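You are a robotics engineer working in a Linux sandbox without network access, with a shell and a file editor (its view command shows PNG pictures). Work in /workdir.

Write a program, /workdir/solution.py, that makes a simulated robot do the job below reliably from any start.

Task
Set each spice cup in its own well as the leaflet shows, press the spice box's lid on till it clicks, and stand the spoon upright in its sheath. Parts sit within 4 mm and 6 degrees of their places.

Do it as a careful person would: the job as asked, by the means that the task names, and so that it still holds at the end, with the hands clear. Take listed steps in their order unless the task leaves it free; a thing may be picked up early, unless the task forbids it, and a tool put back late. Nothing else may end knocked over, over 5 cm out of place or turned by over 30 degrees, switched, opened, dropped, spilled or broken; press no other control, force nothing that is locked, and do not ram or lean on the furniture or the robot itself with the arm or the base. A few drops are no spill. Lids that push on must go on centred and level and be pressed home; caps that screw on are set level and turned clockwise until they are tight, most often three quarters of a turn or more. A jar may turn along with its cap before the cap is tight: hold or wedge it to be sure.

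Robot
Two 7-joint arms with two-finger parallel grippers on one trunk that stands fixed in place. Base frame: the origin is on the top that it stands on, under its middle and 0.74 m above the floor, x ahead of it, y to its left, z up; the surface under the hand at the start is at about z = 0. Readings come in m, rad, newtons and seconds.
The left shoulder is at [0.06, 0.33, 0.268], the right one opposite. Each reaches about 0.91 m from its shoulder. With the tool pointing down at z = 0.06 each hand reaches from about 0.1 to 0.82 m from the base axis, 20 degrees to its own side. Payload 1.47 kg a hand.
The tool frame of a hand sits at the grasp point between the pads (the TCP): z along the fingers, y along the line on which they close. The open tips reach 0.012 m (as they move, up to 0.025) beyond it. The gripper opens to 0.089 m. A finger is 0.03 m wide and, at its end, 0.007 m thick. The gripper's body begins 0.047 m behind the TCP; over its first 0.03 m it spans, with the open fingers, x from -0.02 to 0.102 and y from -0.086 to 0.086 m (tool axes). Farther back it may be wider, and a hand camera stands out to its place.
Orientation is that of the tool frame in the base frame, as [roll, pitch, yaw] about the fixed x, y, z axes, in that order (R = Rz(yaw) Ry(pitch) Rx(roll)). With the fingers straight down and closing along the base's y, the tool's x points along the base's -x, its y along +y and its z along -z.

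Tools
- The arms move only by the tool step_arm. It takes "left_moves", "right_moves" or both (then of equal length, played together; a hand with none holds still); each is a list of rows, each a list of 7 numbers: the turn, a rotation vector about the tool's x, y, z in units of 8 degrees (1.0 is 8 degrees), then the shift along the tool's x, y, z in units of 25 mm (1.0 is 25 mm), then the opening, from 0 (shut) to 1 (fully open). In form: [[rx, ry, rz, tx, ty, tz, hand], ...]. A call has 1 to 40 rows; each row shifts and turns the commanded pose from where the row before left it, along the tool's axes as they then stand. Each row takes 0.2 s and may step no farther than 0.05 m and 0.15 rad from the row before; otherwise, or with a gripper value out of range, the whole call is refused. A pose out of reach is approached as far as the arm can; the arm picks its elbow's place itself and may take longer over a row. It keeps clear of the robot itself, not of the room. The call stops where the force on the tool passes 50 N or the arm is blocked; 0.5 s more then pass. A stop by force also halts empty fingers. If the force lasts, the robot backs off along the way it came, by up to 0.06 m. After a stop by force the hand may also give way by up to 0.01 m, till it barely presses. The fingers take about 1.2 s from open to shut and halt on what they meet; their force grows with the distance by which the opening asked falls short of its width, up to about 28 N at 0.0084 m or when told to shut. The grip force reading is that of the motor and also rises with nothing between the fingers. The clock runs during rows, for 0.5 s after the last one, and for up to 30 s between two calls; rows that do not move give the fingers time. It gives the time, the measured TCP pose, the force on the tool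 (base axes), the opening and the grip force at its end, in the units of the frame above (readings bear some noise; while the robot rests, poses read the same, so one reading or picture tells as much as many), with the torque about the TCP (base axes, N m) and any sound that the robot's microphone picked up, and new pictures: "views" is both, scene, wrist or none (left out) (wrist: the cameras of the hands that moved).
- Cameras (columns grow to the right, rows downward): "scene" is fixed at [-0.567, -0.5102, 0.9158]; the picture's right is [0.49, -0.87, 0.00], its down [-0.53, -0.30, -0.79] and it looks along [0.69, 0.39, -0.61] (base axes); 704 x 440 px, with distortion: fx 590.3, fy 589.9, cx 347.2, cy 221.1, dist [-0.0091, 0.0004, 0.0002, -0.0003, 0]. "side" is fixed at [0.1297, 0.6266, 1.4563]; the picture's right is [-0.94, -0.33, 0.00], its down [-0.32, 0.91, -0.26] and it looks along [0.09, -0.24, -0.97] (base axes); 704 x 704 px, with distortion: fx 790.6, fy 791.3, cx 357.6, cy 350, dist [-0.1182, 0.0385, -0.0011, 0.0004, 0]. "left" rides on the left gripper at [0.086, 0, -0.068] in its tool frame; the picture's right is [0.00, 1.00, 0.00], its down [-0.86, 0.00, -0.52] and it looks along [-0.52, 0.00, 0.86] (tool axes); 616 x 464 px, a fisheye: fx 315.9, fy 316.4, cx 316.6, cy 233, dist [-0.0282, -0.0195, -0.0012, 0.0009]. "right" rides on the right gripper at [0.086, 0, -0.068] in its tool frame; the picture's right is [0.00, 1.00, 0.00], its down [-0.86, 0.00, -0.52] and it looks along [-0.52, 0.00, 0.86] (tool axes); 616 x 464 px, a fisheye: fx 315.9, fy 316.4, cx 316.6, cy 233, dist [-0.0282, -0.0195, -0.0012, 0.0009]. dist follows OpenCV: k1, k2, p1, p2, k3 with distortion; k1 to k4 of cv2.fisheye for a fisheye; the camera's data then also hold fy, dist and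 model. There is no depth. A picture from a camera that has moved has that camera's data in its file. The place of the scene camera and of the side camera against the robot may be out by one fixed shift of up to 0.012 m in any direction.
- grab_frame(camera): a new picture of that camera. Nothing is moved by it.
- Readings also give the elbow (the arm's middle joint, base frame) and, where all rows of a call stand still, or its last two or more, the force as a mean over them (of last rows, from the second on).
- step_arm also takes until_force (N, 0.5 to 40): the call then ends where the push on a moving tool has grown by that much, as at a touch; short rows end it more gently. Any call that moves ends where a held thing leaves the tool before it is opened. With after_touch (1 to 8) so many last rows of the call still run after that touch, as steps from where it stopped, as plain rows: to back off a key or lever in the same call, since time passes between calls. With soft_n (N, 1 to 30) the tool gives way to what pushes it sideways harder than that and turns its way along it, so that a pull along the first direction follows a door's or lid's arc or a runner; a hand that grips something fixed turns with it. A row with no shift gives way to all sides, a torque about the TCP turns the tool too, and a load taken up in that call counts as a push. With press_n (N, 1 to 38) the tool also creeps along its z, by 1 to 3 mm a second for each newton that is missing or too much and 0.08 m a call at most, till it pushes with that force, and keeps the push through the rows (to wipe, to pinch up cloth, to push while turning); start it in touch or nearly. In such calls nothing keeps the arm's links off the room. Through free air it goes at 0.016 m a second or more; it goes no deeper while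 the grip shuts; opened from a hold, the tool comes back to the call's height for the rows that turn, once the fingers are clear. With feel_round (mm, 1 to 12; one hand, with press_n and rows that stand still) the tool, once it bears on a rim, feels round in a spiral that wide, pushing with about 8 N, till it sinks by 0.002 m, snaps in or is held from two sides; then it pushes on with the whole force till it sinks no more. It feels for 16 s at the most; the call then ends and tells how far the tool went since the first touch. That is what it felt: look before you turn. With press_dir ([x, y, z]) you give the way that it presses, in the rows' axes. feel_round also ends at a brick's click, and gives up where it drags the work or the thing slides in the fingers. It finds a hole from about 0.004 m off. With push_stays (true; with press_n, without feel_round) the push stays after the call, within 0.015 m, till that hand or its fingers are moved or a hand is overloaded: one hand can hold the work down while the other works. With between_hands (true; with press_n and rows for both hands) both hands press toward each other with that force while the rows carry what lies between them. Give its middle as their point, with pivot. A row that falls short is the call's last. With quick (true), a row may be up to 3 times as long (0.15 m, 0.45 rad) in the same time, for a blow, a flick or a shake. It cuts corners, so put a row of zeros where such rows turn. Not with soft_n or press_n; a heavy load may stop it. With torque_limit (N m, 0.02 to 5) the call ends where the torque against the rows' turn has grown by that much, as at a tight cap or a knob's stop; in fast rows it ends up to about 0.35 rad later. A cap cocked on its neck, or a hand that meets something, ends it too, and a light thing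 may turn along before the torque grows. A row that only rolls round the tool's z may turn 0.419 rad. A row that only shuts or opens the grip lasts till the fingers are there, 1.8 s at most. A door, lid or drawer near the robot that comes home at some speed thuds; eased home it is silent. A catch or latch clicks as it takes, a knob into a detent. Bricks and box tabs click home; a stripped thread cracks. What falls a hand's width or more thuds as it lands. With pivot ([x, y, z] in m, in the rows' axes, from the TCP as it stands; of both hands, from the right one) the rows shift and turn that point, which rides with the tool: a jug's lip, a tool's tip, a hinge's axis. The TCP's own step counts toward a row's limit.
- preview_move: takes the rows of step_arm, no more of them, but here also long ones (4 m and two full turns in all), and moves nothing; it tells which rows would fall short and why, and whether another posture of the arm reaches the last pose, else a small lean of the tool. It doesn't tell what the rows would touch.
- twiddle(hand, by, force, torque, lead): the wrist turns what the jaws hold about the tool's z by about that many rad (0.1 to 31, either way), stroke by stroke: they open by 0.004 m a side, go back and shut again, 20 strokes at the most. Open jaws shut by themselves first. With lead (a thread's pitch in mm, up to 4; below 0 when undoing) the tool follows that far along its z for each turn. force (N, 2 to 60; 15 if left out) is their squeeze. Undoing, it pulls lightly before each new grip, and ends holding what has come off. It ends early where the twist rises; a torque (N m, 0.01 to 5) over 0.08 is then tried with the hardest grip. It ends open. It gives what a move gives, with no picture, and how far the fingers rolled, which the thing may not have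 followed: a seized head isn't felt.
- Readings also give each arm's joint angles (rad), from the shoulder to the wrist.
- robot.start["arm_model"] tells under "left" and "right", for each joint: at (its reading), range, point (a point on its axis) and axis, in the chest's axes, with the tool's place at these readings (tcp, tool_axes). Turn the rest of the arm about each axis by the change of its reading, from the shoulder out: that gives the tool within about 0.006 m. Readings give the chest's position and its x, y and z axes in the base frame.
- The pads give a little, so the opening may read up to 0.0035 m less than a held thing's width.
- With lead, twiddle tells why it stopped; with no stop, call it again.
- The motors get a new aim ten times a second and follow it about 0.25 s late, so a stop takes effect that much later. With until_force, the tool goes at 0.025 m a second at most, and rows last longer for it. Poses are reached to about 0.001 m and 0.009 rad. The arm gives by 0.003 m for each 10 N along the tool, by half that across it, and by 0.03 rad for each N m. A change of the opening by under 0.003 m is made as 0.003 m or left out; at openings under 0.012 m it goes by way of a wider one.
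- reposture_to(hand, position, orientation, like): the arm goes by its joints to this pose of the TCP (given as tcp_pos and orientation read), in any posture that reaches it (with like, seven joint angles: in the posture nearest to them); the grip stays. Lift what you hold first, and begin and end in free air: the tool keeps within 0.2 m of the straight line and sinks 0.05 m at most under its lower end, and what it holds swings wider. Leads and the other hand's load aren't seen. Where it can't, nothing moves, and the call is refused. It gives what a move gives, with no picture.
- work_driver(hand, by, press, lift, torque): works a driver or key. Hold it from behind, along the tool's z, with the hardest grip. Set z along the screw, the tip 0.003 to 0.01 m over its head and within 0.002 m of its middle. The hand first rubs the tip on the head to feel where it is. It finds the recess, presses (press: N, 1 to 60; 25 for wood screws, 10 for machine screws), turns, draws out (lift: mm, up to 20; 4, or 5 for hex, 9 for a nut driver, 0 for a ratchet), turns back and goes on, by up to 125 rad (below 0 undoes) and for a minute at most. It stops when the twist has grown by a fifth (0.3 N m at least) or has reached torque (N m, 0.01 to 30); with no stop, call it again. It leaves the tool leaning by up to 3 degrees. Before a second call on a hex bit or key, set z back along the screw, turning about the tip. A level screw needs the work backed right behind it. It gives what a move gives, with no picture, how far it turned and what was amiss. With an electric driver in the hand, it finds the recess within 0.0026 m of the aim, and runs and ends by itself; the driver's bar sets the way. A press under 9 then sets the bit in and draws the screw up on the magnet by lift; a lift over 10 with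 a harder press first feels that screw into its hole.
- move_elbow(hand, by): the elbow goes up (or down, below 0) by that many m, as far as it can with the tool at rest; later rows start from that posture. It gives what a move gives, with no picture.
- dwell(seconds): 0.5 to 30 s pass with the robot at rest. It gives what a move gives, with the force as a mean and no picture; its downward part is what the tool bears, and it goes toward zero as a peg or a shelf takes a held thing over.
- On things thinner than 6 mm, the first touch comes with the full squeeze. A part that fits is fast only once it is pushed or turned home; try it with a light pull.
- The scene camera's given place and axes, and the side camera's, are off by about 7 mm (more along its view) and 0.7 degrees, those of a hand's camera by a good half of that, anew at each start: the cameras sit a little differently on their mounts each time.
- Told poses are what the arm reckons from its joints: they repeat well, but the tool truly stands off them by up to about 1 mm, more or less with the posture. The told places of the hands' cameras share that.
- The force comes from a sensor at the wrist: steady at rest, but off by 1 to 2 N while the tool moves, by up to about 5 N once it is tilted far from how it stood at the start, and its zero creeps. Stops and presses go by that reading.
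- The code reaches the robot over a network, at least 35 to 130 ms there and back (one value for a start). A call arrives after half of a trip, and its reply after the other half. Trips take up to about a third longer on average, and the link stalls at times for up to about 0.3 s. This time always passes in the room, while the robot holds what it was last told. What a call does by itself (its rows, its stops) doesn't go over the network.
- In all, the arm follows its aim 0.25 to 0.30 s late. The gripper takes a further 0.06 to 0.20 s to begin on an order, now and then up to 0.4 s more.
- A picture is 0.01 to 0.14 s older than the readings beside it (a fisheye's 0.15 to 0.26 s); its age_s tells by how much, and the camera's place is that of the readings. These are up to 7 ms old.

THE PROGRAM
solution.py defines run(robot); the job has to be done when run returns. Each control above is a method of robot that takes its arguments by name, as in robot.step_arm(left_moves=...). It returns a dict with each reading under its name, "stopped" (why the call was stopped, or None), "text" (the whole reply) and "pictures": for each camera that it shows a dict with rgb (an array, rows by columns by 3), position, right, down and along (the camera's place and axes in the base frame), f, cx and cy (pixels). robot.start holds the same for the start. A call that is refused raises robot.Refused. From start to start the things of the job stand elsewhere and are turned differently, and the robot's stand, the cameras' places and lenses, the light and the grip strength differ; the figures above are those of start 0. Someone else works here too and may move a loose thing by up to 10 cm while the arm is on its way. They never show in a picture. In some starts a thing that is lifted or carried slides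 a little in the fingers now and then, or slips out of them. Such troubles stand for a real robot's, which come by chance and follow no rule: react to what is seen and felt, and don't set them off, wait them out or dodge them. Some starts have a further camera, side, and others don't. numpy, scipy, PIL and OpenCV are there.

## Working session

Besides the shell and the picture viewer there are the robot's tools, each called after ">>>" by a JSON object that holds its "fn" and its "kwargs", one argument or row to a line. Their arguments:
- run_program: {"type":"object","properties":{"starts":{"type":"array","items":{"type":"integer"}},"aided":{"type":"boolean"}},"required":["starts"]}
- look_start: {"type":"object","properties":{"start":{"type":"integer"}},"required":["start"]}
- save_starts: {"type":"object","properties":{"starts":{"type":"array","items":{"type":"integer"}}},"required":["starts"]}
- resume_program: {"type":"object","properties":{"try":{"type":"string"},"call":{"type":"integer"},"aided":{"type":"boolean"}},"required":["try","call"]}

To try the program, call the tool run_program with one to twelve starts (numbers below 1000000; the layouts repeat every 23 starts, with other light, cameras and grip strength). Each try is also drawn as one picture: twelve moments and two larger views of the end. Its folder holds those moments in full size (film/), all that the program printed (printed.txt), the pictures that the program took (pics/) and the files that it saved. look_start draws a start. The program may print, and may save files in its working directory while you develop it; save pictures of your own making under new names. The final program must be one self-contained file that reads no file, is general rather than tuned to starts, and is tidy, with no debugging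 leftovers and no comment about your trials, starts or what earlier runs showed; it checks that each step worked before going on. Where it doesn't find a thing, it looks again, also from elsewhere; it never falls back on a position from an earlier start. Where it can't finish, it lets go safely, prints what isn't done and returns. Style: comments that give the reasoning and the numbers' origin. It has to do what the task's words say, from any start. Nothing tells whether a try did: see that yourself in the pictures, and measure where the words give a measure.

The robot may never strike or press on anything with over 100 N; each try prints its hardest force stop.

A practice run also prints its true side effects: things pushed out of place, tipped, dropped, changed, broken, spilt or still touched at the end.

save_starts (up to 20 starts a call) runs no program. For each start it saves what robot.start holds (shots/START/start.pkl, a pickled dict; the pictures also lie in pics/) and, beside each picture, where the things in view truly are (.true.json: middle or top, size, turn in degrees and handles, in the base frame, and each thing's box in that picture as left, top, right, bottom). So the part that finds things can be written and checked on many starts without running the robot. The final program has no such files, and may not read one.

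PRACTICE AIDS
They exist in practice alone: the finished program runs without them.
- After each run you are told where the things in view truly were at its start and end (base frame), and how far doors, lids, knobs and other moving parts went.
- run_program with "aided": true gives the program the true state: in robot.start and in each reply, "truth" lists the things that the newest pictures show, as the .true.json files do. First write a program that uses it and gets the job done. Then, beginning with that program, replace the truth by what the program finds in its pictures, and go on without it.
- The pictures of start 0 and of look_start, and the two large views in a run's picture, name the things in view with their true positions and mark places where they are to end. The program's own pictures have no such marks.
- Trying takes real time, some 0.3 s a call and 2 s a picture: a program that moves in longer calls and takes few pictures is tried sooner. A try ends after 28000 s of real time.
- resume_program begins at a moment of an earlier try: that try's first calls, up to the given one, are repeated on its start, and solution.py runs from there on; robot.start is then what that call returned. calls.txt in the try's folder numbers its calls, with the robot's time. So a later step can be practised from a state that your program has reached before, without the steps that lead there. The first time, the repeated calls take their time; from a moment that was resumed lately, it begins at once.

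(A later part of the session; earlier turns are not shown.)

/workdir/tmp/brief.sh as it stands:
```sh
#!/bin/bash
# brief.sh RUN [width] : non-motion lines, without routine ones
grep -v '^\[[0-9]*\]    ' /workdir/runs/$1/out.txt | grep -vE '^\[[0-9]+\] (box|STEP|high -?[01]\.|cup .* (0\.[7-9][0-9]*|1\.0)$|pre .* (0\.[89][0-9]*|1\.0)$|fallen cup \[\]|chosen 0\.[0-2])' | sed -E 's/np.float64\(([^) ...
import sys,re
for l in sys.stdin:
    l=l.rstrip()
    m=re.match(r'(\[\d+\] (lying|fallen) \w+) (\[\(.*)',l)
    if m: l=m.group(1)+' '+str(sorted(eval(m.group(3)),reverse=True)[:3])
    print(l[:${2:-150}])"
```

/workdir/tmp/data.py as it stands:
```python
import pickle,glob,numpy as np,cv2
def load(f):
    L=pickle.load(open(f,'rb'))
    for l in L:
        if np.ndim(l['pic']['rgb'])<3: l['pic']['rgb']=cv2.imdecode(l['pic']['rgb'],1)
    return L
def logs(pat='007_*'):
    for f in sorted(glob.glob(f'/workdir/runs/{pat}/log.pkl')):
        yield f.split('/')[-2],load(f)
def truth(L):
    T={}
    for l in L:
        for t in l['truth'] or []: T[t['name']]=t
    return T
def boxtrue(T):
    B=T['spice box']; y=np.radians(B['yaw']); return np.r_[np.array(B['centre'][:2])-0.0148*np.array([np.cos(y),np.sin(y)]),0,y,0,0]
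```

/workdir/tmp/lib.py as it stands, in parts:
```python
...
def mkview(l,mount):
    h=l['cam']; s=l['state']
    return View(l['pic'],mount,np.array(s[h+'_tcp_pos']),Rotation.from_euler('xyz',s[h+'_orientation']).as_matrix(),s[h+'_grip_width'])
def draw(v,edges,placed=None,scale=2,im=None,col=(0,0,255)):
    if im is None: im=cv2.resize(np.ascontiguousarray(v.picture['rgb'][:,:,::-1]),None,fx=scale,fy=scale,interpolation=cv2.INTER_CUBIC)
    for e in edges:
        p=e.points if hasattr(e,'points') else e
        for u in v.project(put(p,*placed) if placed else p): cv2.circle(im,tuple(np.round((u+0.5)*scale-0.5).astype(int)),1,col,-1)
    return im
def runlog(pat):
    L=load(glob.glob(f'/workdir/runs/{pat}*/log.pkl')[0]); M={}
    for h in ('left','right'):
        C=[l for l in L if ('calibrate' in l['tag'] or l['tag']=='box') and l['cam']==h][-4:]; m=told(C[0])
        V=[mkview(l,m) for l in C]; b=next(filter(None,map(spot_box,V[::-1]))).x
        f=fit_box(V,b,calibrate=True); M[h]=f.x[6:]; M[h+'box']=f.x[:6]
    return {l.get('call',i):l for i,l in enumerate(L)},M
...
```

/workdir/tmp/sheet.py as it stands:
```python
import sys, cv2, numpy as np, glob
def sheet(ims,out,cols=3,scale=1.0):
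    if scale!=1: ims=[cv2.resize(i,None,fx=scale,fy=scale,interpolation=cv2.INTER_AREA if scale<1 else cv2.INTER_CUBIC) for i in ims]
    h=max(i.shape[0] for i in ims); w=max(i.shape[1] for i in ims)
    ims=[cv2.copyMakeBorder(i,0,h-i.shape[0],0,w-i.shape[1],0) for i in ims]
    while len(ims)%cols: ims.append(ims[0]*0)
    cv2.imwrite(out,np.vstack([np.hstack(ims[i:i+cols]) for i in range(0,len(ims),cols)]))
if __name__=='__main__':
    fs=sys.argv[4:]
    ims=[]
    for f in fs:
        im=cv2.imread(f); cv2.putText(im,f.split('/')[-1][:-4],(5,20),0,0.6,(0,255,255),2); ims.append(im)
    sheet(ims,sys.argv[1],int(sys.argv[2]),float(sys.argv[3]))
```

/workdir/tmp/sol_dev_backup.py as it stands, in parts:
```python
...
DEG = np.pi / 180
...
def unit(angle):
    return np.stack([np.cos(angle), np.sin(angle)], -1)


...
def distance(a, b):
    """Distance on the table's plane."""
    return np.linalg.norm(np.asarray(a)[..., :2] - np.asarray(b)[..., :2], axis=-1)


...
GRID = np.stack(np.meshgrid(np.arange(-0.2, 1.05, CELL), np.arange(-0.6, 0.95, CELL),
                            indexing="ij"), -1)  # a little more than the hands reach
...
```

```bash
cd /workdir; tmp/brief.sh 031_start108 200; grep "^\[[0-9]*\]    " runs/031_start108/out.txt | sed -E 's/ w=[^ ]*//; s/seat_cup\/fetch\///' | grep -v "look r\|look l" | awk -F'[][]' '$2>=200' | cut -c1-230 | head -70
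```

```text
[179] strays [[0.403, -0.037, 0.026]]
[184] detour [ 1.    -0.041  0.035]
[193] fallen cup [(1.6, 0.9, 1.0, 180), (0.31, 0.81, 1.0, 80)]
[193] MOVED fallen mustard seed [ 0.4018 -0.0361  0.021 ] 180 0.9
[193] detour [ 0.019 -0.036  1.   ]
[205] detour [ 1.    -0.023  0.04 ]
[211] fallen cup [(1.23, 0.81, 1.0, 180), (0.28, 0.78, 1.0, 83)]
[211] MOVED fallen mustard seed [ 0.4016 -0.0359  0.021 ] 180 0.81
[215] chosen 6.08 45 15 0.0 0.07
[221] chosen 0.47 -90 -60 0.0005816234434590202 0.07
[223] Setback: the right arm was stopped: stopped in row 15 (right hand): the force on the tool passed its limit at 50 N (the readings are from after the stop); the commanded pose is now the measured 
[224] chosen 0.33 -90 -60 0.0005816234434590202 0.07
[228] high 10.3
[238] strays [[0.308, -0.261, 0.026]]
[250] fallen cup [(1.2, 0.8, 1.0, 90), (1.17, 0.79, 1.0, 90), (0.95, 0.98, 1.0, 89)]
[250] MOVED fallen mustard seed [ 0.3122 -0.2615  0.026 ] 90 0.8
[261] fallen cup [(1.09, 0.77, 1.0, 90), (1.09, 0.77, 1.0, 90), (0.88, 0.94, 1.0, 89)]
[261] MOVED fallen mustard seed [ 0.3109 -0.2616  0.026 ] 90 0.77
[266] chosen 2.98 -90 20 0.0 0.07
[268] Setback: the right arm fell short.
[269] Setback: the right arm fell short.
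[273] strays [[0.308, -0.261, 0.026]]
[284] fallen cup [(1.17, 0.79, 1.0, 90), (1.15, 0.79, 1.0, 90), (0.91, 0.95, 1.0, 90)]
[284] MOVED fallen mustard seed [ 0.3112 -0.2616  0.026 ] 90 0.79
[295] fallen cup [(1.1, 0.78, 1.0, 90), (1.09, 0.77, 1.0, 90), (0.93, 0.97, 1.0, 89)]
[295] MOVED fallen mustard seed [ 0.3111 -0.2615  0.026 ] 90 0.78
[300] chosen 3.5 -85 15 0.0 0.07
[309] Setback: the right arm was stopped: stopped in row 5 (right hand): the force on the tool passed its limit at 86 N (the readings are from after the stop); the commanded pose is now the measured o
[311] Setback: the right arm was stopped: stopped in row 2 (right hand): the force on the tool passed its limit at 65 N (the readings are from after the stop); the commanded pose is now the measured o
[313] Setback: the right arm was stopped: stopped in row 2 (right hand): the force on the tool passed its limit at 58 N (the readings are from after the stop); the commanded pose is now the measured o
[313] Not done: setting the mustard seed in its well; setting the cardamom in its well; setting the cumin in its well; setting the coriander in its well; pressing the lid on; standing the spoon in its
[201]    search/find_fallen/look_round/travel/square_up r t=363.8 p=[0.3625, -0.1053, 0.3003] F=[0.2, -0.4, 0.2] J=[0.6, -0.3, 0.0, 2.2, 0.0, 1.3, 2.8]  
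[202]    search/find_fallen/look_round/travel/go r t=366.0 p=[0.4417, -0.1055, 0.3005] F=[0.1, -0.2, 0.3] J=[0.6, -0.1, -0.1, 2.0, -0.0, 1.3, 1.8]  
[204]    search/find_fallen/look_round/travel/go r t=370.5 p=[0.471, 0.0041, 0.3007] F=[0.1, -0.2, 0.3] J=[0.7, 0.2, 0.0, 1.6, -0.0, 1.4, 0.2]  
[206]    search/find_fallen/look_round/travel/park/rise/go r t=372.6 p=[0.4706, 0.0037, 0.3399] F=[0.3, -0.2, 0.2] J=[0.7, 0.2, 0.0, 1.5, -0.0, 1.5, 0.2]  
[207]    search/find_fallen/look_round/travel/park/go r t=374.8 p=[0.2963, -0.2211, 0.3387] F=[0.7, -0.3, 0.4] J=[0.6, -0.8, -0.1, 2.3, -0.1, 1.5, 0.1]  
[208]    search/find_fallen/look_round/travel/go r t=378.6 p=[0.296, -0.2199, 0.3415] F=[0.3, -0.6, 0.1] J=[1.2, -0.9, -0.4, 2.3, -0.3, 1.6, -1.5]  
[209]    search/find_fallen/look_round/travel/go r t=380.7 p=[0.3503, -0.0048, 0.34] F=[0.5, 0.1, 0.9] J=[1.5, -0.2, -0.6, 1.9, -0.1, 1.4, -1.8]  
[210]    search/find_fallen/look_round/travel/go r t=382.3 p=[0.3503, -0.0068, 0.1506] F=[0.5, 0.1, 0.4] J=[1.4, -0.0, -0.6, 2.3, -0.0, 0.9, -1.9]  
[212]    approach/rise/go r t=385.5 p=[0.3498, -0.0071, 0.1702] F=[0.5, -0.2, 0.1] J=[1.4, -0.1, -0.6, 2.3, -0.0, 0.9, -1.9]  
[213]    approach/travel/square_up r t=387.1 p=[0.3498, -0.0069, 0.1705] F=[0.2, -0.2, 0.0] J=[0.9, -0.0, -0.0, 2.3, -0.0, 0.9, -1.9]  
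[214]    approach/travel/go r t=388.9 p=[0.4018, -0.0359, 0.1692] F=[0.1, -0.2, 0.2] J=[0.8, 0.0, -0.1, 2.2, 0.0, 0.9, -1.4]  
[216]    approach/go r t=392.1 p=[0.404, -0.0027, 0.1441] F=[0.3, -0.2, 0.4] J=[0.9, 0.3, -0.1, 1.9, -0.2, 1.1, -0.6]  
[217]    take/go r t=393.8 p=[0.4024, -0.0209, 0.0752] F=[0.1, -0.1, 0.3] J=[0.9, 0.3, -0.1, 2.1, -0.2, 1.0, -0.6]  
[218]    take/feel r t=397.2 p=[0.4018, -0.0311, 0.037] F=[0.5, -0.1, 0.5] J=[0.8, 0.4, -0.1, 2.1, -0.2, 0.9, -0.6]  
[219]    take/grip r t=399.1 p=[0.4016, -0.0312, 0.0372] F=[0.4, -0.4, 0.4] J=[0.9, 0.4, -0.1, 2.1, -0.2, 0.9, -0.6]  
[222]    set_aside/carry/lift/go r t=402.4 p=[0.4017, -0.0311, 0.1049] F=[0.1, -0.2, -0.5] J=[0.8, 0.3, -0.1, 2.1, -0.2, 1.0, -0.6]  
[223]    set_aside/carry/go r t=405.9 p=[0.3676, -0.1614, 0.1166] F=[-2.0, 0.9, 1.1] J=[0.7, -0.1, -0.2, 2.4, 0.1, 1.0, 0.4] stopped in row 15 (right hand): the force on the tool passed its limit at 50 N (the readings are from aft
[225]    set_aside/carry/go r t=409.2 p=[0.3125, -0.2454, 0.1127] F=[0.4, -0.2, -0.4] J=[0.4, -0.5, -0.2, 2.9, 0.2, 0.8, 1.3]  
[226]    set_aside/carry/go r t=412.1 p=[0.3132, -0.2451, 0.1126] F=[0.3, -0.5, -0.5] J=[0.1, 0.0, 0.9, 2.6, -0.8, 1.4, 2.8]  
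[227]    set_aside/go r t=413.7 p=[0.3112, -0.2463, 0.0627] F=[0.3, -0.3, -0.2] J=[0.2, 0.3, 0.8, 2.6, -1.0, 1.4, 3.0]  
[228]    set_aside/lower/feel r t=416.5 p=[0.3117, -0.2459, 0.0389] F=[0.2, -0.2, 0.0] J=[0.2, 0.4, 0.8, 2.6, -1.0, 1.4, 3.0] stopped in row 11 (right hand): the force on the tool changed by as much as was asked; the commanded pos
[229]    set_aside/let_go/grip r t=418.0 p=[0.3115, -0.2459, 0.0391] F=[-0.6, -0.5, 0.9] J=[0.2, 0.4, 0.8, 2.6, -1.0, 1.4, 3.0]  
[230]    set_aside/let_go/go r t=419.8 p=[0.302, -0.2168, 0.0568] F=[0.4, -0.6, 0.2] J=[0.2, 0.4, 0.8, 2.5, -0.9, 1.5, 3.0]  
[231]    search/look_near/rise/go r t=421.4 p=[0.2771, -0.1494, 0.0986] F=[0.5, -0.3, 0.4] J=[0.4, 0.4, 0.9, 2.3, -0.8, 1.6, 3.0]  
[232]    search/look_near/rise/go r t=423.9 p=[0.2774, -0.1494, 0.3307] F=[0.3, -0.3, 0.7] J=[0.3, -0.7, 0.2, 2.3, 0.2, 1.5, 1.7]  
[233]    search/look_near/look_down/travel/square_up r t=425.1 p=[0.2773, -0.1495, 0.331] F=[0.3, 0.0, 0.4] J=[0.7, -0.7, 0.0, 2.3, 0.0, 1.5, 1.9]  
[234]    search/look_near/look_down/travel/go r t=427.2 p=[0.3239, -0.2459, 0.3302] F=[0.3, 0.3, 0.2] J=[0.8, -0.7, -0.3, 2.3, -0.2, 1.5, 1.0]  
[236]    search/look_near/look_down/travel/square_up r t=429.5 p=[0.3238, -0.2457, 0.3299] F=[0.1, -0.2, 0.1] J=[0.3, -0.7, 0.0, 2.3, 0.0, 1.5, 0.8]  
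[237]    search/look_near/look_down/travel/go r t=432.9 p=[0.3166, -0.2259, 0.3309] F=[0.3, -0.2, 0.4] J=[0.7, -0.7, -0.2, 2.3, -0.2, 1.5, -0.6]  
[239]    search/find_fallen/look_round/travel/square_up r t=435.9 p=[0.3166, -0.2263, 0.3294] F=[0.3, -0.3, 0.3] J=[0.4, -0.7, -0.0, 2.3, 0.0, 1.5, -0.8]  
[240]    search/find_fallen/look_round/travel/go r t=442.4 p=[0.3088, -0.3107, 0.1495] F=[0.3, -0.2, 0.3] J=[-0.5, -0.9, 0.6, 2.9, 0.5, 1.1, 1.9]  
[242]    search/find_fallen/look_round/travel/square_up r t=444.7 p=[0.3084, -0.3106, 0.1493] F=[0.2, -0.3, 0.5] J=[0.0, -0.7, 0.0, 2.9, 0.0, 1.0, 2.3]  
[243]    search/find_fallen/look_round/travel/go r t=448.4 p=[0.3089, -0.2601, 0.149] F=[0.4, -0.2, 0.1] J=[0.5, -0.7, -0.2, 2.9, -0.2, 1.0, 0.9]  
[245]    search/find_fallen/look_round/travel/square_up r t=450.4 p=[0.3088, -0.2601, 0.149] F=[0.1, -0.4, 0.3] J=[0.3, -0.7, 0.0, 2.9, 0.0, 1.0, 0.8]  
[246]    search/find_fallen/look_round/travel/go r t=453.8 p=[0.3085, -0.2606, 0.1508] F=[0.5, -0.2, 0.4] J=[0.6, -0.7, -0.3, 2.9, -0.2, 1.0, -0.6]  
[248]    search/find_fallen/look_round/travel/square_up r t=455.8 p=[0.3088, -0.2607, 0.1509] F=[0.1, -0.5, 0.1] J=[0.3, -0.7, -0.0, 2.9, -0.0, 1.0, -0.8]  
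[249]    search/find_fallen/look_round/travel/go r t=459.5 p=[0.2832, -0.2171, 0.1494] F=[0.3, -0.1, 0.0] J=[0.7, -0.7, -0.3, 2.9, -0.2, 1.0, -2.2]  
[251]    search/find_fallen/look_round/travel/square_up r t=463.5 p=[0.2831, -0.217, 0.1493] F=[0.2, -0.2, 0.1] J=[0.5, -0.7, -0.0, 2.9, -0.0, 1.0, -2.3]  
[252]    search/find_fallen/look_round/travel/go r t=472.2 p=[0.3102, -0.3212, 0.1489] F=[0.3, -0.2, 0.4] J=[-0.7, -0.9, 0.7, 2.8, 0.6, 1.2, 1.4]  
[254]    search/find_fallen/look_round/travel/square_up r t=474.7 p=[0.3097, -0.3209, 0.1484] F=[0.1, -0.2, 0.4] J=[0.0, -0.7, 0.0, 2.9, 0.0, 1.0, 2.0]  
[255]    search/find_fallen/look_round/travel/go r t=477.5 p=[0.3129, -0.2615, 0.1506] F=[0.2, -0.3, 0.3] J=[0.4, -0.7, -0.1, 2.8, -0.1, 1.0, 1.0]  
[257]    search/find_fallen/look_round/travel/go r t=481.8 p=[0.3128, -0.2617, 0.1506] F=[0.1, -0.1, 0.2] J=[0.7, -0.7, -0.4, 2.8, -0.3, 1.0, -0.4]  
[259]    search/find_fallen/look_round/travel/square_up r t=484.1 p=[0.3126, -0.2618, 0.1507] F=[0.2, -0.2, 0.7] J=[0.3, -0.7, -0.0, 2.8, -0.0, 1.0, -0.6]  
[260]    search/find_fallen/look_round/travel/go r t=488.8 p=[0.2923, -0.2375, 0.1503] F=[0.1, -0.2, 0.5] J=[0.8, -0.8, -0.4, 2.9, -0.3, 1.0, -2.5]  
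[262]    approach/rise/go r t=492.9 p=[0.2921, -0.2379, 0.1702] F=[0.1, -0.1, 0.2] J=[0.8, -0.8, -0.4, 2.8, -0.3, 1.1, -2.5]  
[263]    approach/travel/square_up r t=494.2 p=[0.2915, -0.238, 0.1698] F=[-0.2, -0.3, 0.4] J=[0.4, -0.8, 0.0, 2.8, 0.0, 1.1, -2.7]  
[264]    approach/travel/go r t=499.6 p=[0.3044, -0.2421, 0.1702] F=[0.2, -0.7, 0.6] J=[-0.2, -0.8, 0.6, 2.8, 0.5, 1.1, -0.4]  
[265]    approach/square_up r t=501.1 p=[0.3048, -0.2422, 0.1703] F=[0.0, -0.2, 0.5] J=[0.3, -0.7, 0.0, 2.8, 0.0, 1.0, -0.0]  
[267]    approach/travel/go r t=504.8 p=[0.303, -0.242, 0.1699] F=[0.4, -0.1, 0.5] J=[-0.0, -0.8, 0.3, 2.8, 0.3, 1.1, 1.3]  
[268]    approach/go r t=506.0 p=[0.3231, -0.2987, 0.1411] F=[-9.3, 21.7, 4.4] J=[-0.1, -0.5, 0.0, 2.8, 0.3, 1.0, 0.9]  
[269]    search/look_near/rise/go r t=508.1 p=[0.3295, -0.3115, 0.3298] F=[0.3, -0.3, 0.0] J=[-0.2, -0.7, 0.1, 2.3, 0.1, 1.5, 1.2]  
[270]    search/look_near/look_down/travel/go r t=510.1 p=[0.3161, -0.249, 0.3303] F=[0.2, -0.4, 0.6] J=[0.1, -0.7, 0.1, 2.4, 0.1, 1.5, 0.7]  
[272]    search/look_near/look_down/travel/go r t=514.4 p=[0.3102, -0.2287, 0.3297] F=[0.0, 0.0, 0.1] J=[0.6, -0.7, -0.1, 2.4, -0.1, 1.5, -0.7]  
[274]    search/find_fallen/look_round/travel/go r t=522.6 p=[0.3106, -0.3105, 0.1502] F=[0.1, -0.2, 0.2] J=[-0.4, -0.8, 0.5, 2.9, 0.4, 1.0, 2.0]  
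[276]    search/find_fallen/look_round/travel/square_up r t=524.8 p=[0.3097, -0.3104, 0.1501] F=[0.2, -0.1, 0.4] J=[0.1, -0.7, 0.0, 2.9, 0.0, 1.0, 2.3]  
[277]    search/find_fallen/look_round/travel/go r t=528.5 p=[0.3082, -0.2608, 0.1499] F=[0.2, -0.2, 0.0] J=[0.5, -0.7, -0.2, 2.9, -0.2, 1.0, 0.9]  
[279]    search/find_fallen/look_round/travel/square_up r t=530.5 p=[0.3083, -0.2606, 0.1501] F=[0.1, -0.2, 0.2] J=[0.3, -0.7, 0.0, 2.9, 0.0, 1.0, 0.8]  
[280]    search/find_fallen/look_round/travel/go r t=533.9 p=[0.308, -0.2609, 0.15] F=[0.2, 0.0, 0.3] J=[0.6, -0.7, -0.3, 2.9, -0.2, 1.0, -0.6]  
[282]    search/find_fallen/look_round/travel/square_up r t=536.0 p=[0.3078, -0.2608, 0.1497] F=[0.2, -0.1, 0.3] J=[0.3, -0.7, -0.0, 2.9, 0.0, 1.0, -0.8]  
[283]    search/find_fallen/look_round/travel/go r t=539.6 p=[0.2832, -0.2178, 0.1501] F=[0.1, -0.2, 0.2] J=[0.7, -0.8, -0.3, 2.9, -0.2, 1.0, -2.2]  
[285]    search/find_fallen/look_round/travel/square_up r t=543.7 p=[0.2832, -0.2182, 0.1498] F=[0.3, 0.1, 0.4] J=[0.5, -0.7, -0.0, 2.9, -0.0, 1.0, -2.3]  
[286]    search/find_fallen/look_round/travel/go r t=552.4 p=[0.3097, -0.3211, 0.1501] F=[0.1, 0.0, 0.6] J=[-0.7, -0.9, 0.7, 2.8, 0.6, 1.2, 1.4]  
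[288]    search/find_fallen/look_round/travel/square_up r t=555.0 p=[0.3094, -0.3215, 0.149] F=[0.1, -0.1, 0.6] J=[0.0, -0.7, 0.0, 2.9, 0.0, 1.0, 1.9]  
[289]    search/find_fallen/look_round/travel/go r t=557.9 p=[0.3117, -0.2612, 0.1506] F=[0.1, -0.1, 0.5] J=[0.4, -0.7, -0.1, 2.8, -0.1, 1.0, 1.0]  
[291]    search/find_fallen/look_round/travel/go r t=562.2 p=[0.3114, -0.2613, 0.1504] F=[0.3, -0.2, 0.2] J=[0.7, -0.7, -0.4, 2.8, -0.3, 1.0, -0.4]  
[293]    search/find_fallen/look_round/travel/square_up r t=564.4 p=[0.3109, -0.2613, 0.1499] F=[0.3, -0.2, 0.4] J=[0.3, -0.7, -0.0, 2.9, -0.0, 1.0, -0.7]  
[294]    search/find_fallen/look_round/travel/go r t=568.9 p=[0.2931, -0.2391, 0.1504] F=[0.4, -0.3, 0.2] J=[0.8, -0.8, -0.4, 2.9, -0.3, 1.0, -2.5]  
[296]    approach/rise/go r t=573.1 p=[0.2932, -0.2392, 0.1697] F=[0.5, -0.3, 0.6] J=[0.8, -0.8, -0.4, 2.8, -0.3, 1.1, -2.5]  
[297]    approach/travel/square_up r t=574.4 p=[0.2928, -0.2393, 0.1691] F=[0.3, -0.2, 0.5] J=[0.4, -0.8, 0.0, 2.8, -0.0, 1.1, -2.8]  
[298]    approach/travel/go r t=579.8 p=[0.3023, -0.2419, 0.1697] F=[0.3, 0.1, 0.4] J=[-0.2, -0.8, 0.6, 2.8, 0.5, 1.1, -0.4]  
```

View /workdir/runs/031_start108/film.png

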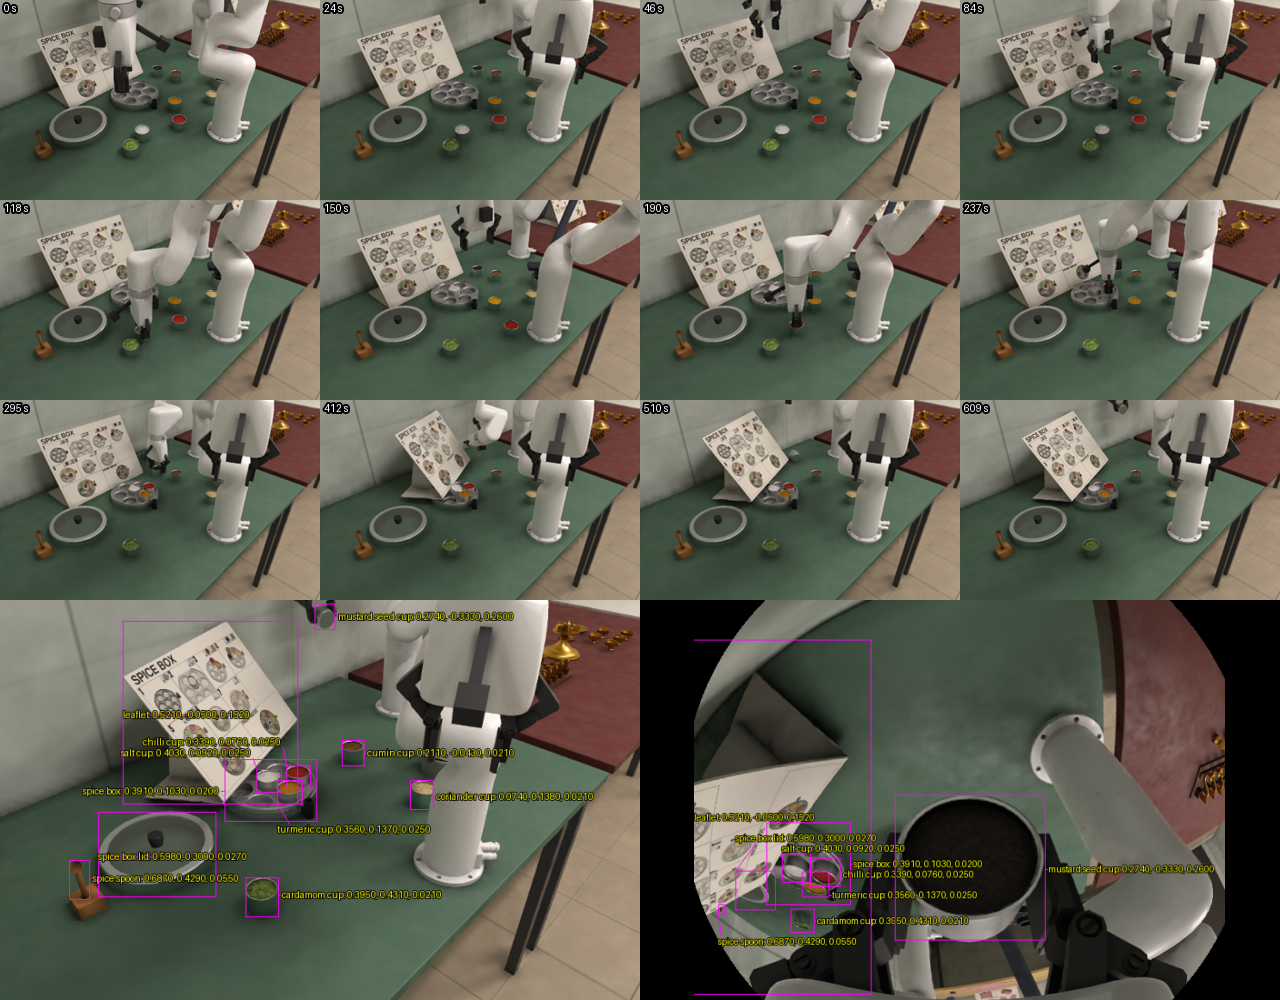

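```bash
cd /workdir
grep "^\[\(30[1-9]\|31[0-3]\)\]    " runs/031_start108/out.txt | sed -E 's/ w=[^ ]*//; s/seat_cup\/fetch\///' | cut -c1-160
cd tmp; python - <<'E'
import json,glob,numpy as np
rows=[]
for d in sorted(glob.glob('/workdir/shots/*'),key=lambda s:int(s.split('/')[-1])):
    T={}
    for f in glob.glob(d+'/**/*.true.json',recursive=True):
        j=json.load(open(f)); 
        for t in (j if isinstance(j,list) else j.get('things',j.get('truth',[]))): T[t['name']]=t
    L=T.get('leaflet'); B=T.get('spice box')
    if L: c=L['centre']; print(d.split('/')[-1],c,L['size'],L['yaw'],'n',round((c[0]-c[1])/2**.5,3),'box',B and round((B['centre'][0]-B['centre'][1])/2**.5,3))
print(list(T))
E
```

```text
[301]    approach/travel/go r t=585.1 p=[0.303, -0.2433, 0.1706] F=[0.1, -0.1, 0.2] J=[0.0, -0.7, 0.3, 2.8, 0.2, 1.1, 1.3]  
[302]    approach/go r t=586.3 p=[0.326, -0.2931, 0.1456] F=[0.2, 0.0, 0.3] J=[-0.1, -0.5, 0.0, 2.8, 0.3, 1.0, 0.9]  
[303]    take/go r t=587.7 p=[0.3193, -0.2789, 0.0892] F=[0.4, -0.2, 0.6] J=[-0.0, -0.4, 0.1, 2.9, 0.4, 0.8, 0.9]  
[304]    take/feel r t=591.9 p=[0.3134, -0.2669, 0.039] F=[0.4, -0.1, 0.4] J=[0.0, -0.2, 0.1, 2.9, 0.5, 0.6, 0.8]  
[305]    take/grip r t=593.9 p=[0.3135, -0.2669, 0.0392] F=[-0.7, -0.2, 3.6] J=[0.0, -0.2, 0.1, 2.9, 0.5, 0.6, 0.8]  
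[306]    take/look r t=594.7 p=[0.3136, -0.2669, 0.0392] F=[-0.6, 0.1, 3.5] J=[0.0, -0.2, 0.1, 2.9, 0.5, 0.6, 0.8]  
[308]    set_aside/carry/lift/go r t=597.4 p=[0.314, -0.2678, 0.1233] F=[0.3, 0.0, -0.3] J=[-0.0, -0.5, 0.1, 2.8, 0.4, 1.0, 1.0]  
[309]    set_aside/carry/go r t=599.0 p=[0.301, -0.3206, 0.1273] F=[-0.6, 2.3, 0.8] J=[-0.1, -0.6, 0.0, 2.8, 0.2, 1.0, 0.9] stopped in row 5 (right hand): the f
[311]    set_aside/carry/go r t=600.8 p=[0.2947, -0.3292, 0.1236] F=[0.5, 1.5, -1.0] J=[-0.1, -0.6, 0.1, 2.9, 0.2, 1.0, 0.9] stopped in row 2 (right hand): the 
[313]    set_aside/carry/go r t=602.7 p=[0.2936, -0.3351, 0.1209] F=[0.3, -0.2, -0.1] J=[-0.1, -0.6, 0.1, 2.9, 0.1, 1.0, 0.9] stopped in row 2 (right hand): the
0 [0.593, -0.042, 0.133] [0.42, 0.193, 0.265] -135.0 n 0.449 box 0.2
1 [0.593, -0.042, 0.133] [0.42, 0.193, 0.265] -135.0 n 0.449 box 0.169
2 [0.558, -0.077, 0.133] [0.42, 0.193, 0.265] -135.0 n 0.449 box 0.15
3 [0.653, 0.035, 0.133] [0.42, 0.193, 0.265] -135.0 n 0.437 box 0.165
4 [0.593, -0.042, 0.133] [0.42, 0.193, 0.265] -135.0 n 0.449 box 0.202
5 [0.593, -0.042, 0.133] [0.42, 0.193, 0.265] -135.0 n 0.449 box 0.213
6 [0.567, -0.046, 0.133] [0.42, 0.193, 0.265] -134.0 n 0.433 box 0.158
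7 [0.586, -0.038, 0.133] [0.42, 0.193, 0.265] -134.0 n 0.441 box 0.185
8 [0.593, -0.042, 0.133] [0.42, 0.193, 0.265] -135.0 n 0.449 box 0.179
9 [0.56, -0.043, 0.133] [0.42, 0.193, 0.265] -135.0 n 0.426 box 0.17
10 [0.557, -0.063, 0.133] [0.42, 0.193, 0.265] -135.0 n 0.438 box 0.129
11 [0.577, -0.043, 0.133] [0.42, 0.193, 0.265] -133.0 n 0.438 box 0.12
12 [0.56, -0.069, 0.133] [0.42, 0.193, 0.265] -136.0 n 0.445 box 0.184
13 [0.593, -0.042, 0.133] [0.42, 0.193, 0.265] -135.0 n 0.449 box 0.198
14 [0.536, -0.074, 0.133] [0.42, 0.193, 0.265] -136.0 n 0.431 box 0.175
15 [0.576, -0.049, 0.133] [0.42, 0.193, 0.265] -136.0 n 0.442 box 0.174
16 [0.585, -0.033, 0.133] [0.42, 0.193, 0.265] -134.0 n 0.437 box 0.204
17 [0.579, -0.037, 0.133] [0.42, 0.193, 0.265] -137.0 n 0.436 box 0.16
18 [0.581, -0.042, 0.133] [0.42, 0.193, 0.265] -134.0 n 0.441 box 0.178
19 [0.594, -0.026, 0.133] [0.42, 0.193, 0.265] -137.0 n 0.438 box 0.188
20 [0.593, -0.042, 0.133] [0.42, 0.193, 0.265] -135.0 n 0.449 box 0.187
21 [0.647, 0.028, 0.133] [0.42, 0.193, 0.265] -135.0 n 0.438 box 0.172
22 [0.593, -0.042, 0.133] [0.42, 0.193, 0.265] -135.0 n 0.449 box 0.208
23 [0.593, -0.042, 0.133] [0.42, 0.193, 0.265] -135.0 n 0.449 box 0.2
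24 [0.593, -0.042, 0.133] [0.42, 0.193, 0.265] -135.0 n 0.449 box 0.169
25 [0.558, -0.077, 0.133] [0.42, 0.193, 0.265] -135.0 n 0.449 box 0.15
26 [0.653, 0.035, 0.133] [0.42, 0.193, 0.265] -135.0 n 0.437 box 0.165
27 [0.593, -0.042, 0.133] [0.42, 0.193, 0.265] -135.0 n 0.449 box 0.202
28 [0.593, -0.042, 0.133] [0.42, 0.193, 0.265] -135.0 n 0.449 box 0.213
29 [0.567, -0.046, 0.133] [0.42, 0.193, 0.265] -134.0 n 0.433 box 0.158
30 [0.586, -0.038, 0.133] [0.42, 0.193, 0.265] -134.0 n 0.441 box 0.185
31 [0.593, -0.042, 0.133] [0.42, 0.193, 0.265] -135.0 n 0.449 box 0.179
32 [0.56, -0.043, 0.133] [0.42, 0.193, 0.265] -135.0 n 0.426 box 0.17
33 [0.557, -0.063, 0.133] [0.42, 0.193, 0.265] -135.0 n 0.438 box 0.129
34 [0.577, -0.043, 0.133] [0.42, 0.193, 0.265] -133.0 n 0.438 box 0.12
35 [0.56, -0.069, 0.133] [0.42, 0.193, 0.265] -136.0 n 0.445 box 0.184
36 [0.593, -0.042, 0.133] [0.42, 0.193, 0.265] -135.0 n 0.449 box 0.198
38 [0.576, -0.049, 0.133] [0.42, 0.193, 0.265] -136.0 n 0.442 box 0.174
39 [0.585, -0.033, 0.133] [0.42, 0.193, 0.265] -134.0 n 0.437 box 0.204
['spice box', 'salt cup', 'turmeric cup', 'chilli cup', 'cardamom cup', 'mustard seed cup', 'coriander cup', 'cumin cup', 'spice spoon', 'spice box lid', 'leaflet']
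```

```bash
cd /workdir/tmp; cat > maps.py <<'E'
from lib import *
import zlib,sys
ims=[]
for d in sorted(glob.glob('/workdir/runs/029_*'))[:12]:
    S=pickle.load(open(d+'/snaps.pkl','rb')); s=pickle.loads(zlib.decompress(S[sorted(S)[1]]))['table']
    im=np.dstack([s['bare']*120+(s['room']>0)*100]*3).astype(np.uint8)
    n=(GRID[...,0]-GRID[...,1])/2**.5
    im[abs(n-.555)<.003]=(0,0,255)
    for p in [(0.06,.33),(0.06,-.33),(0,0)]: im[distance(GRID,p)<.02]=(255,0,0)
    im[abs(distance(GRID,s['box'])-.1)<.004]=(0,160,0)
    for k,p in s['loose'].items(): im[distance(GRID,p)<.02]=(0,160,255)
    ims.append(np.ascontiguousarray(im[::-1,::-1]))
sheet(ims,'a.png',4,1.0)
E
python maps.py
```

```text
(no output)
```

View /workdir/tmp/a.png

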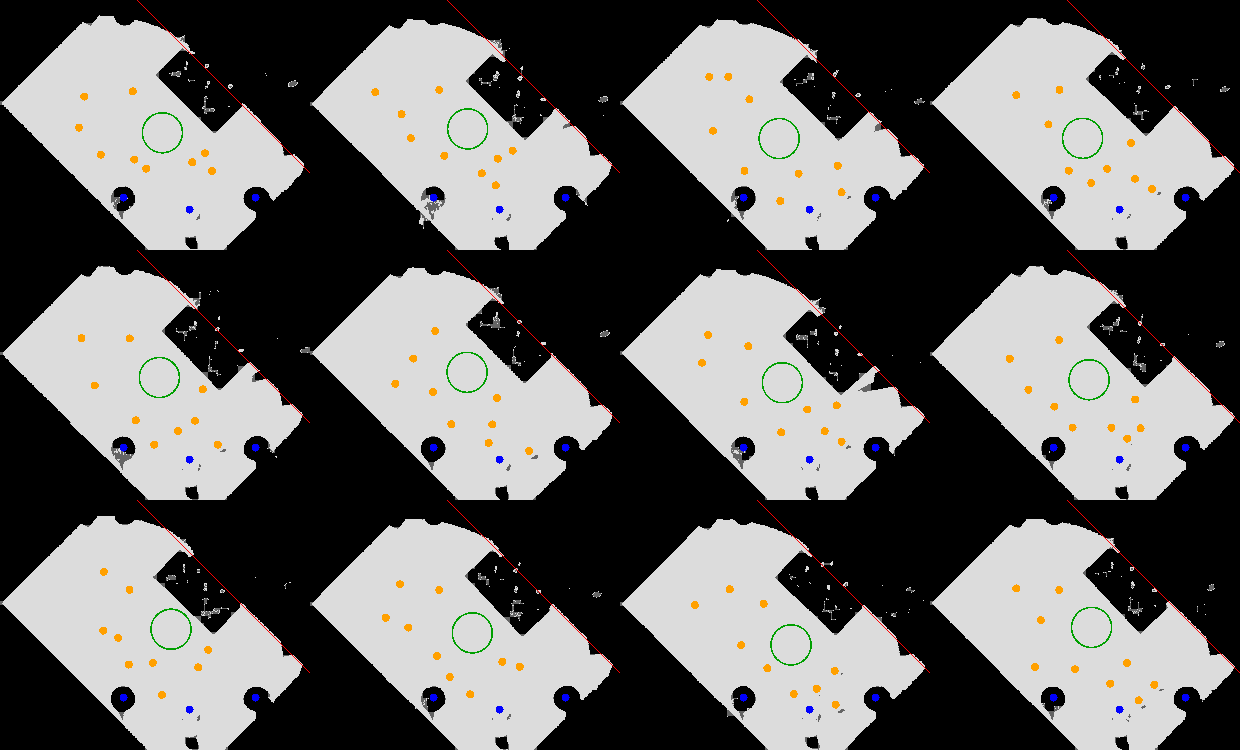

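```bash
cd /workdir/tmp; cat > leaf.py <<'E'
from lib import *
import lib; lib.print=lambda *a:None
L,M=runlog('029_start108'); ims=[]
n=unit(-44*DEG); s=unit(46*DEG); c=np.array([0.585,-0.033])
def line(a,b): return np.linspace(a,b,25)
P=lambda u,v,z: np.r_[c+s*u+n*v,z]
E=[line(P(-.21,-.0965,0),P(.21,-.0965,0)),line(P(-.21,-.0965,0),P(-.21,.0375,.265)),line(P(.21,-.0965,0),P(.21,.0375,.265)),line(P(-.21,.0375,.265),P(.21,.0375,.265))]
W=[np.array([[*(unit(-45*DEG)*.555+unit(45*DEG)*u),0] for u in np.linspace(-.4,.9,80)])]
for k in (9,181,179,270):
    l=L[k] if k in L else L[min(L,key=lambda x:abs(x-k))]; v=mkview(l,M[l['cam']]); ims.append(draw(v,W,scale=1,im=draw(v,E,scale=1),col=(255,0,0)))
sheet(ims,'a.png',2,0.9)
E
python leaf.py
```

```text
(no output)
```

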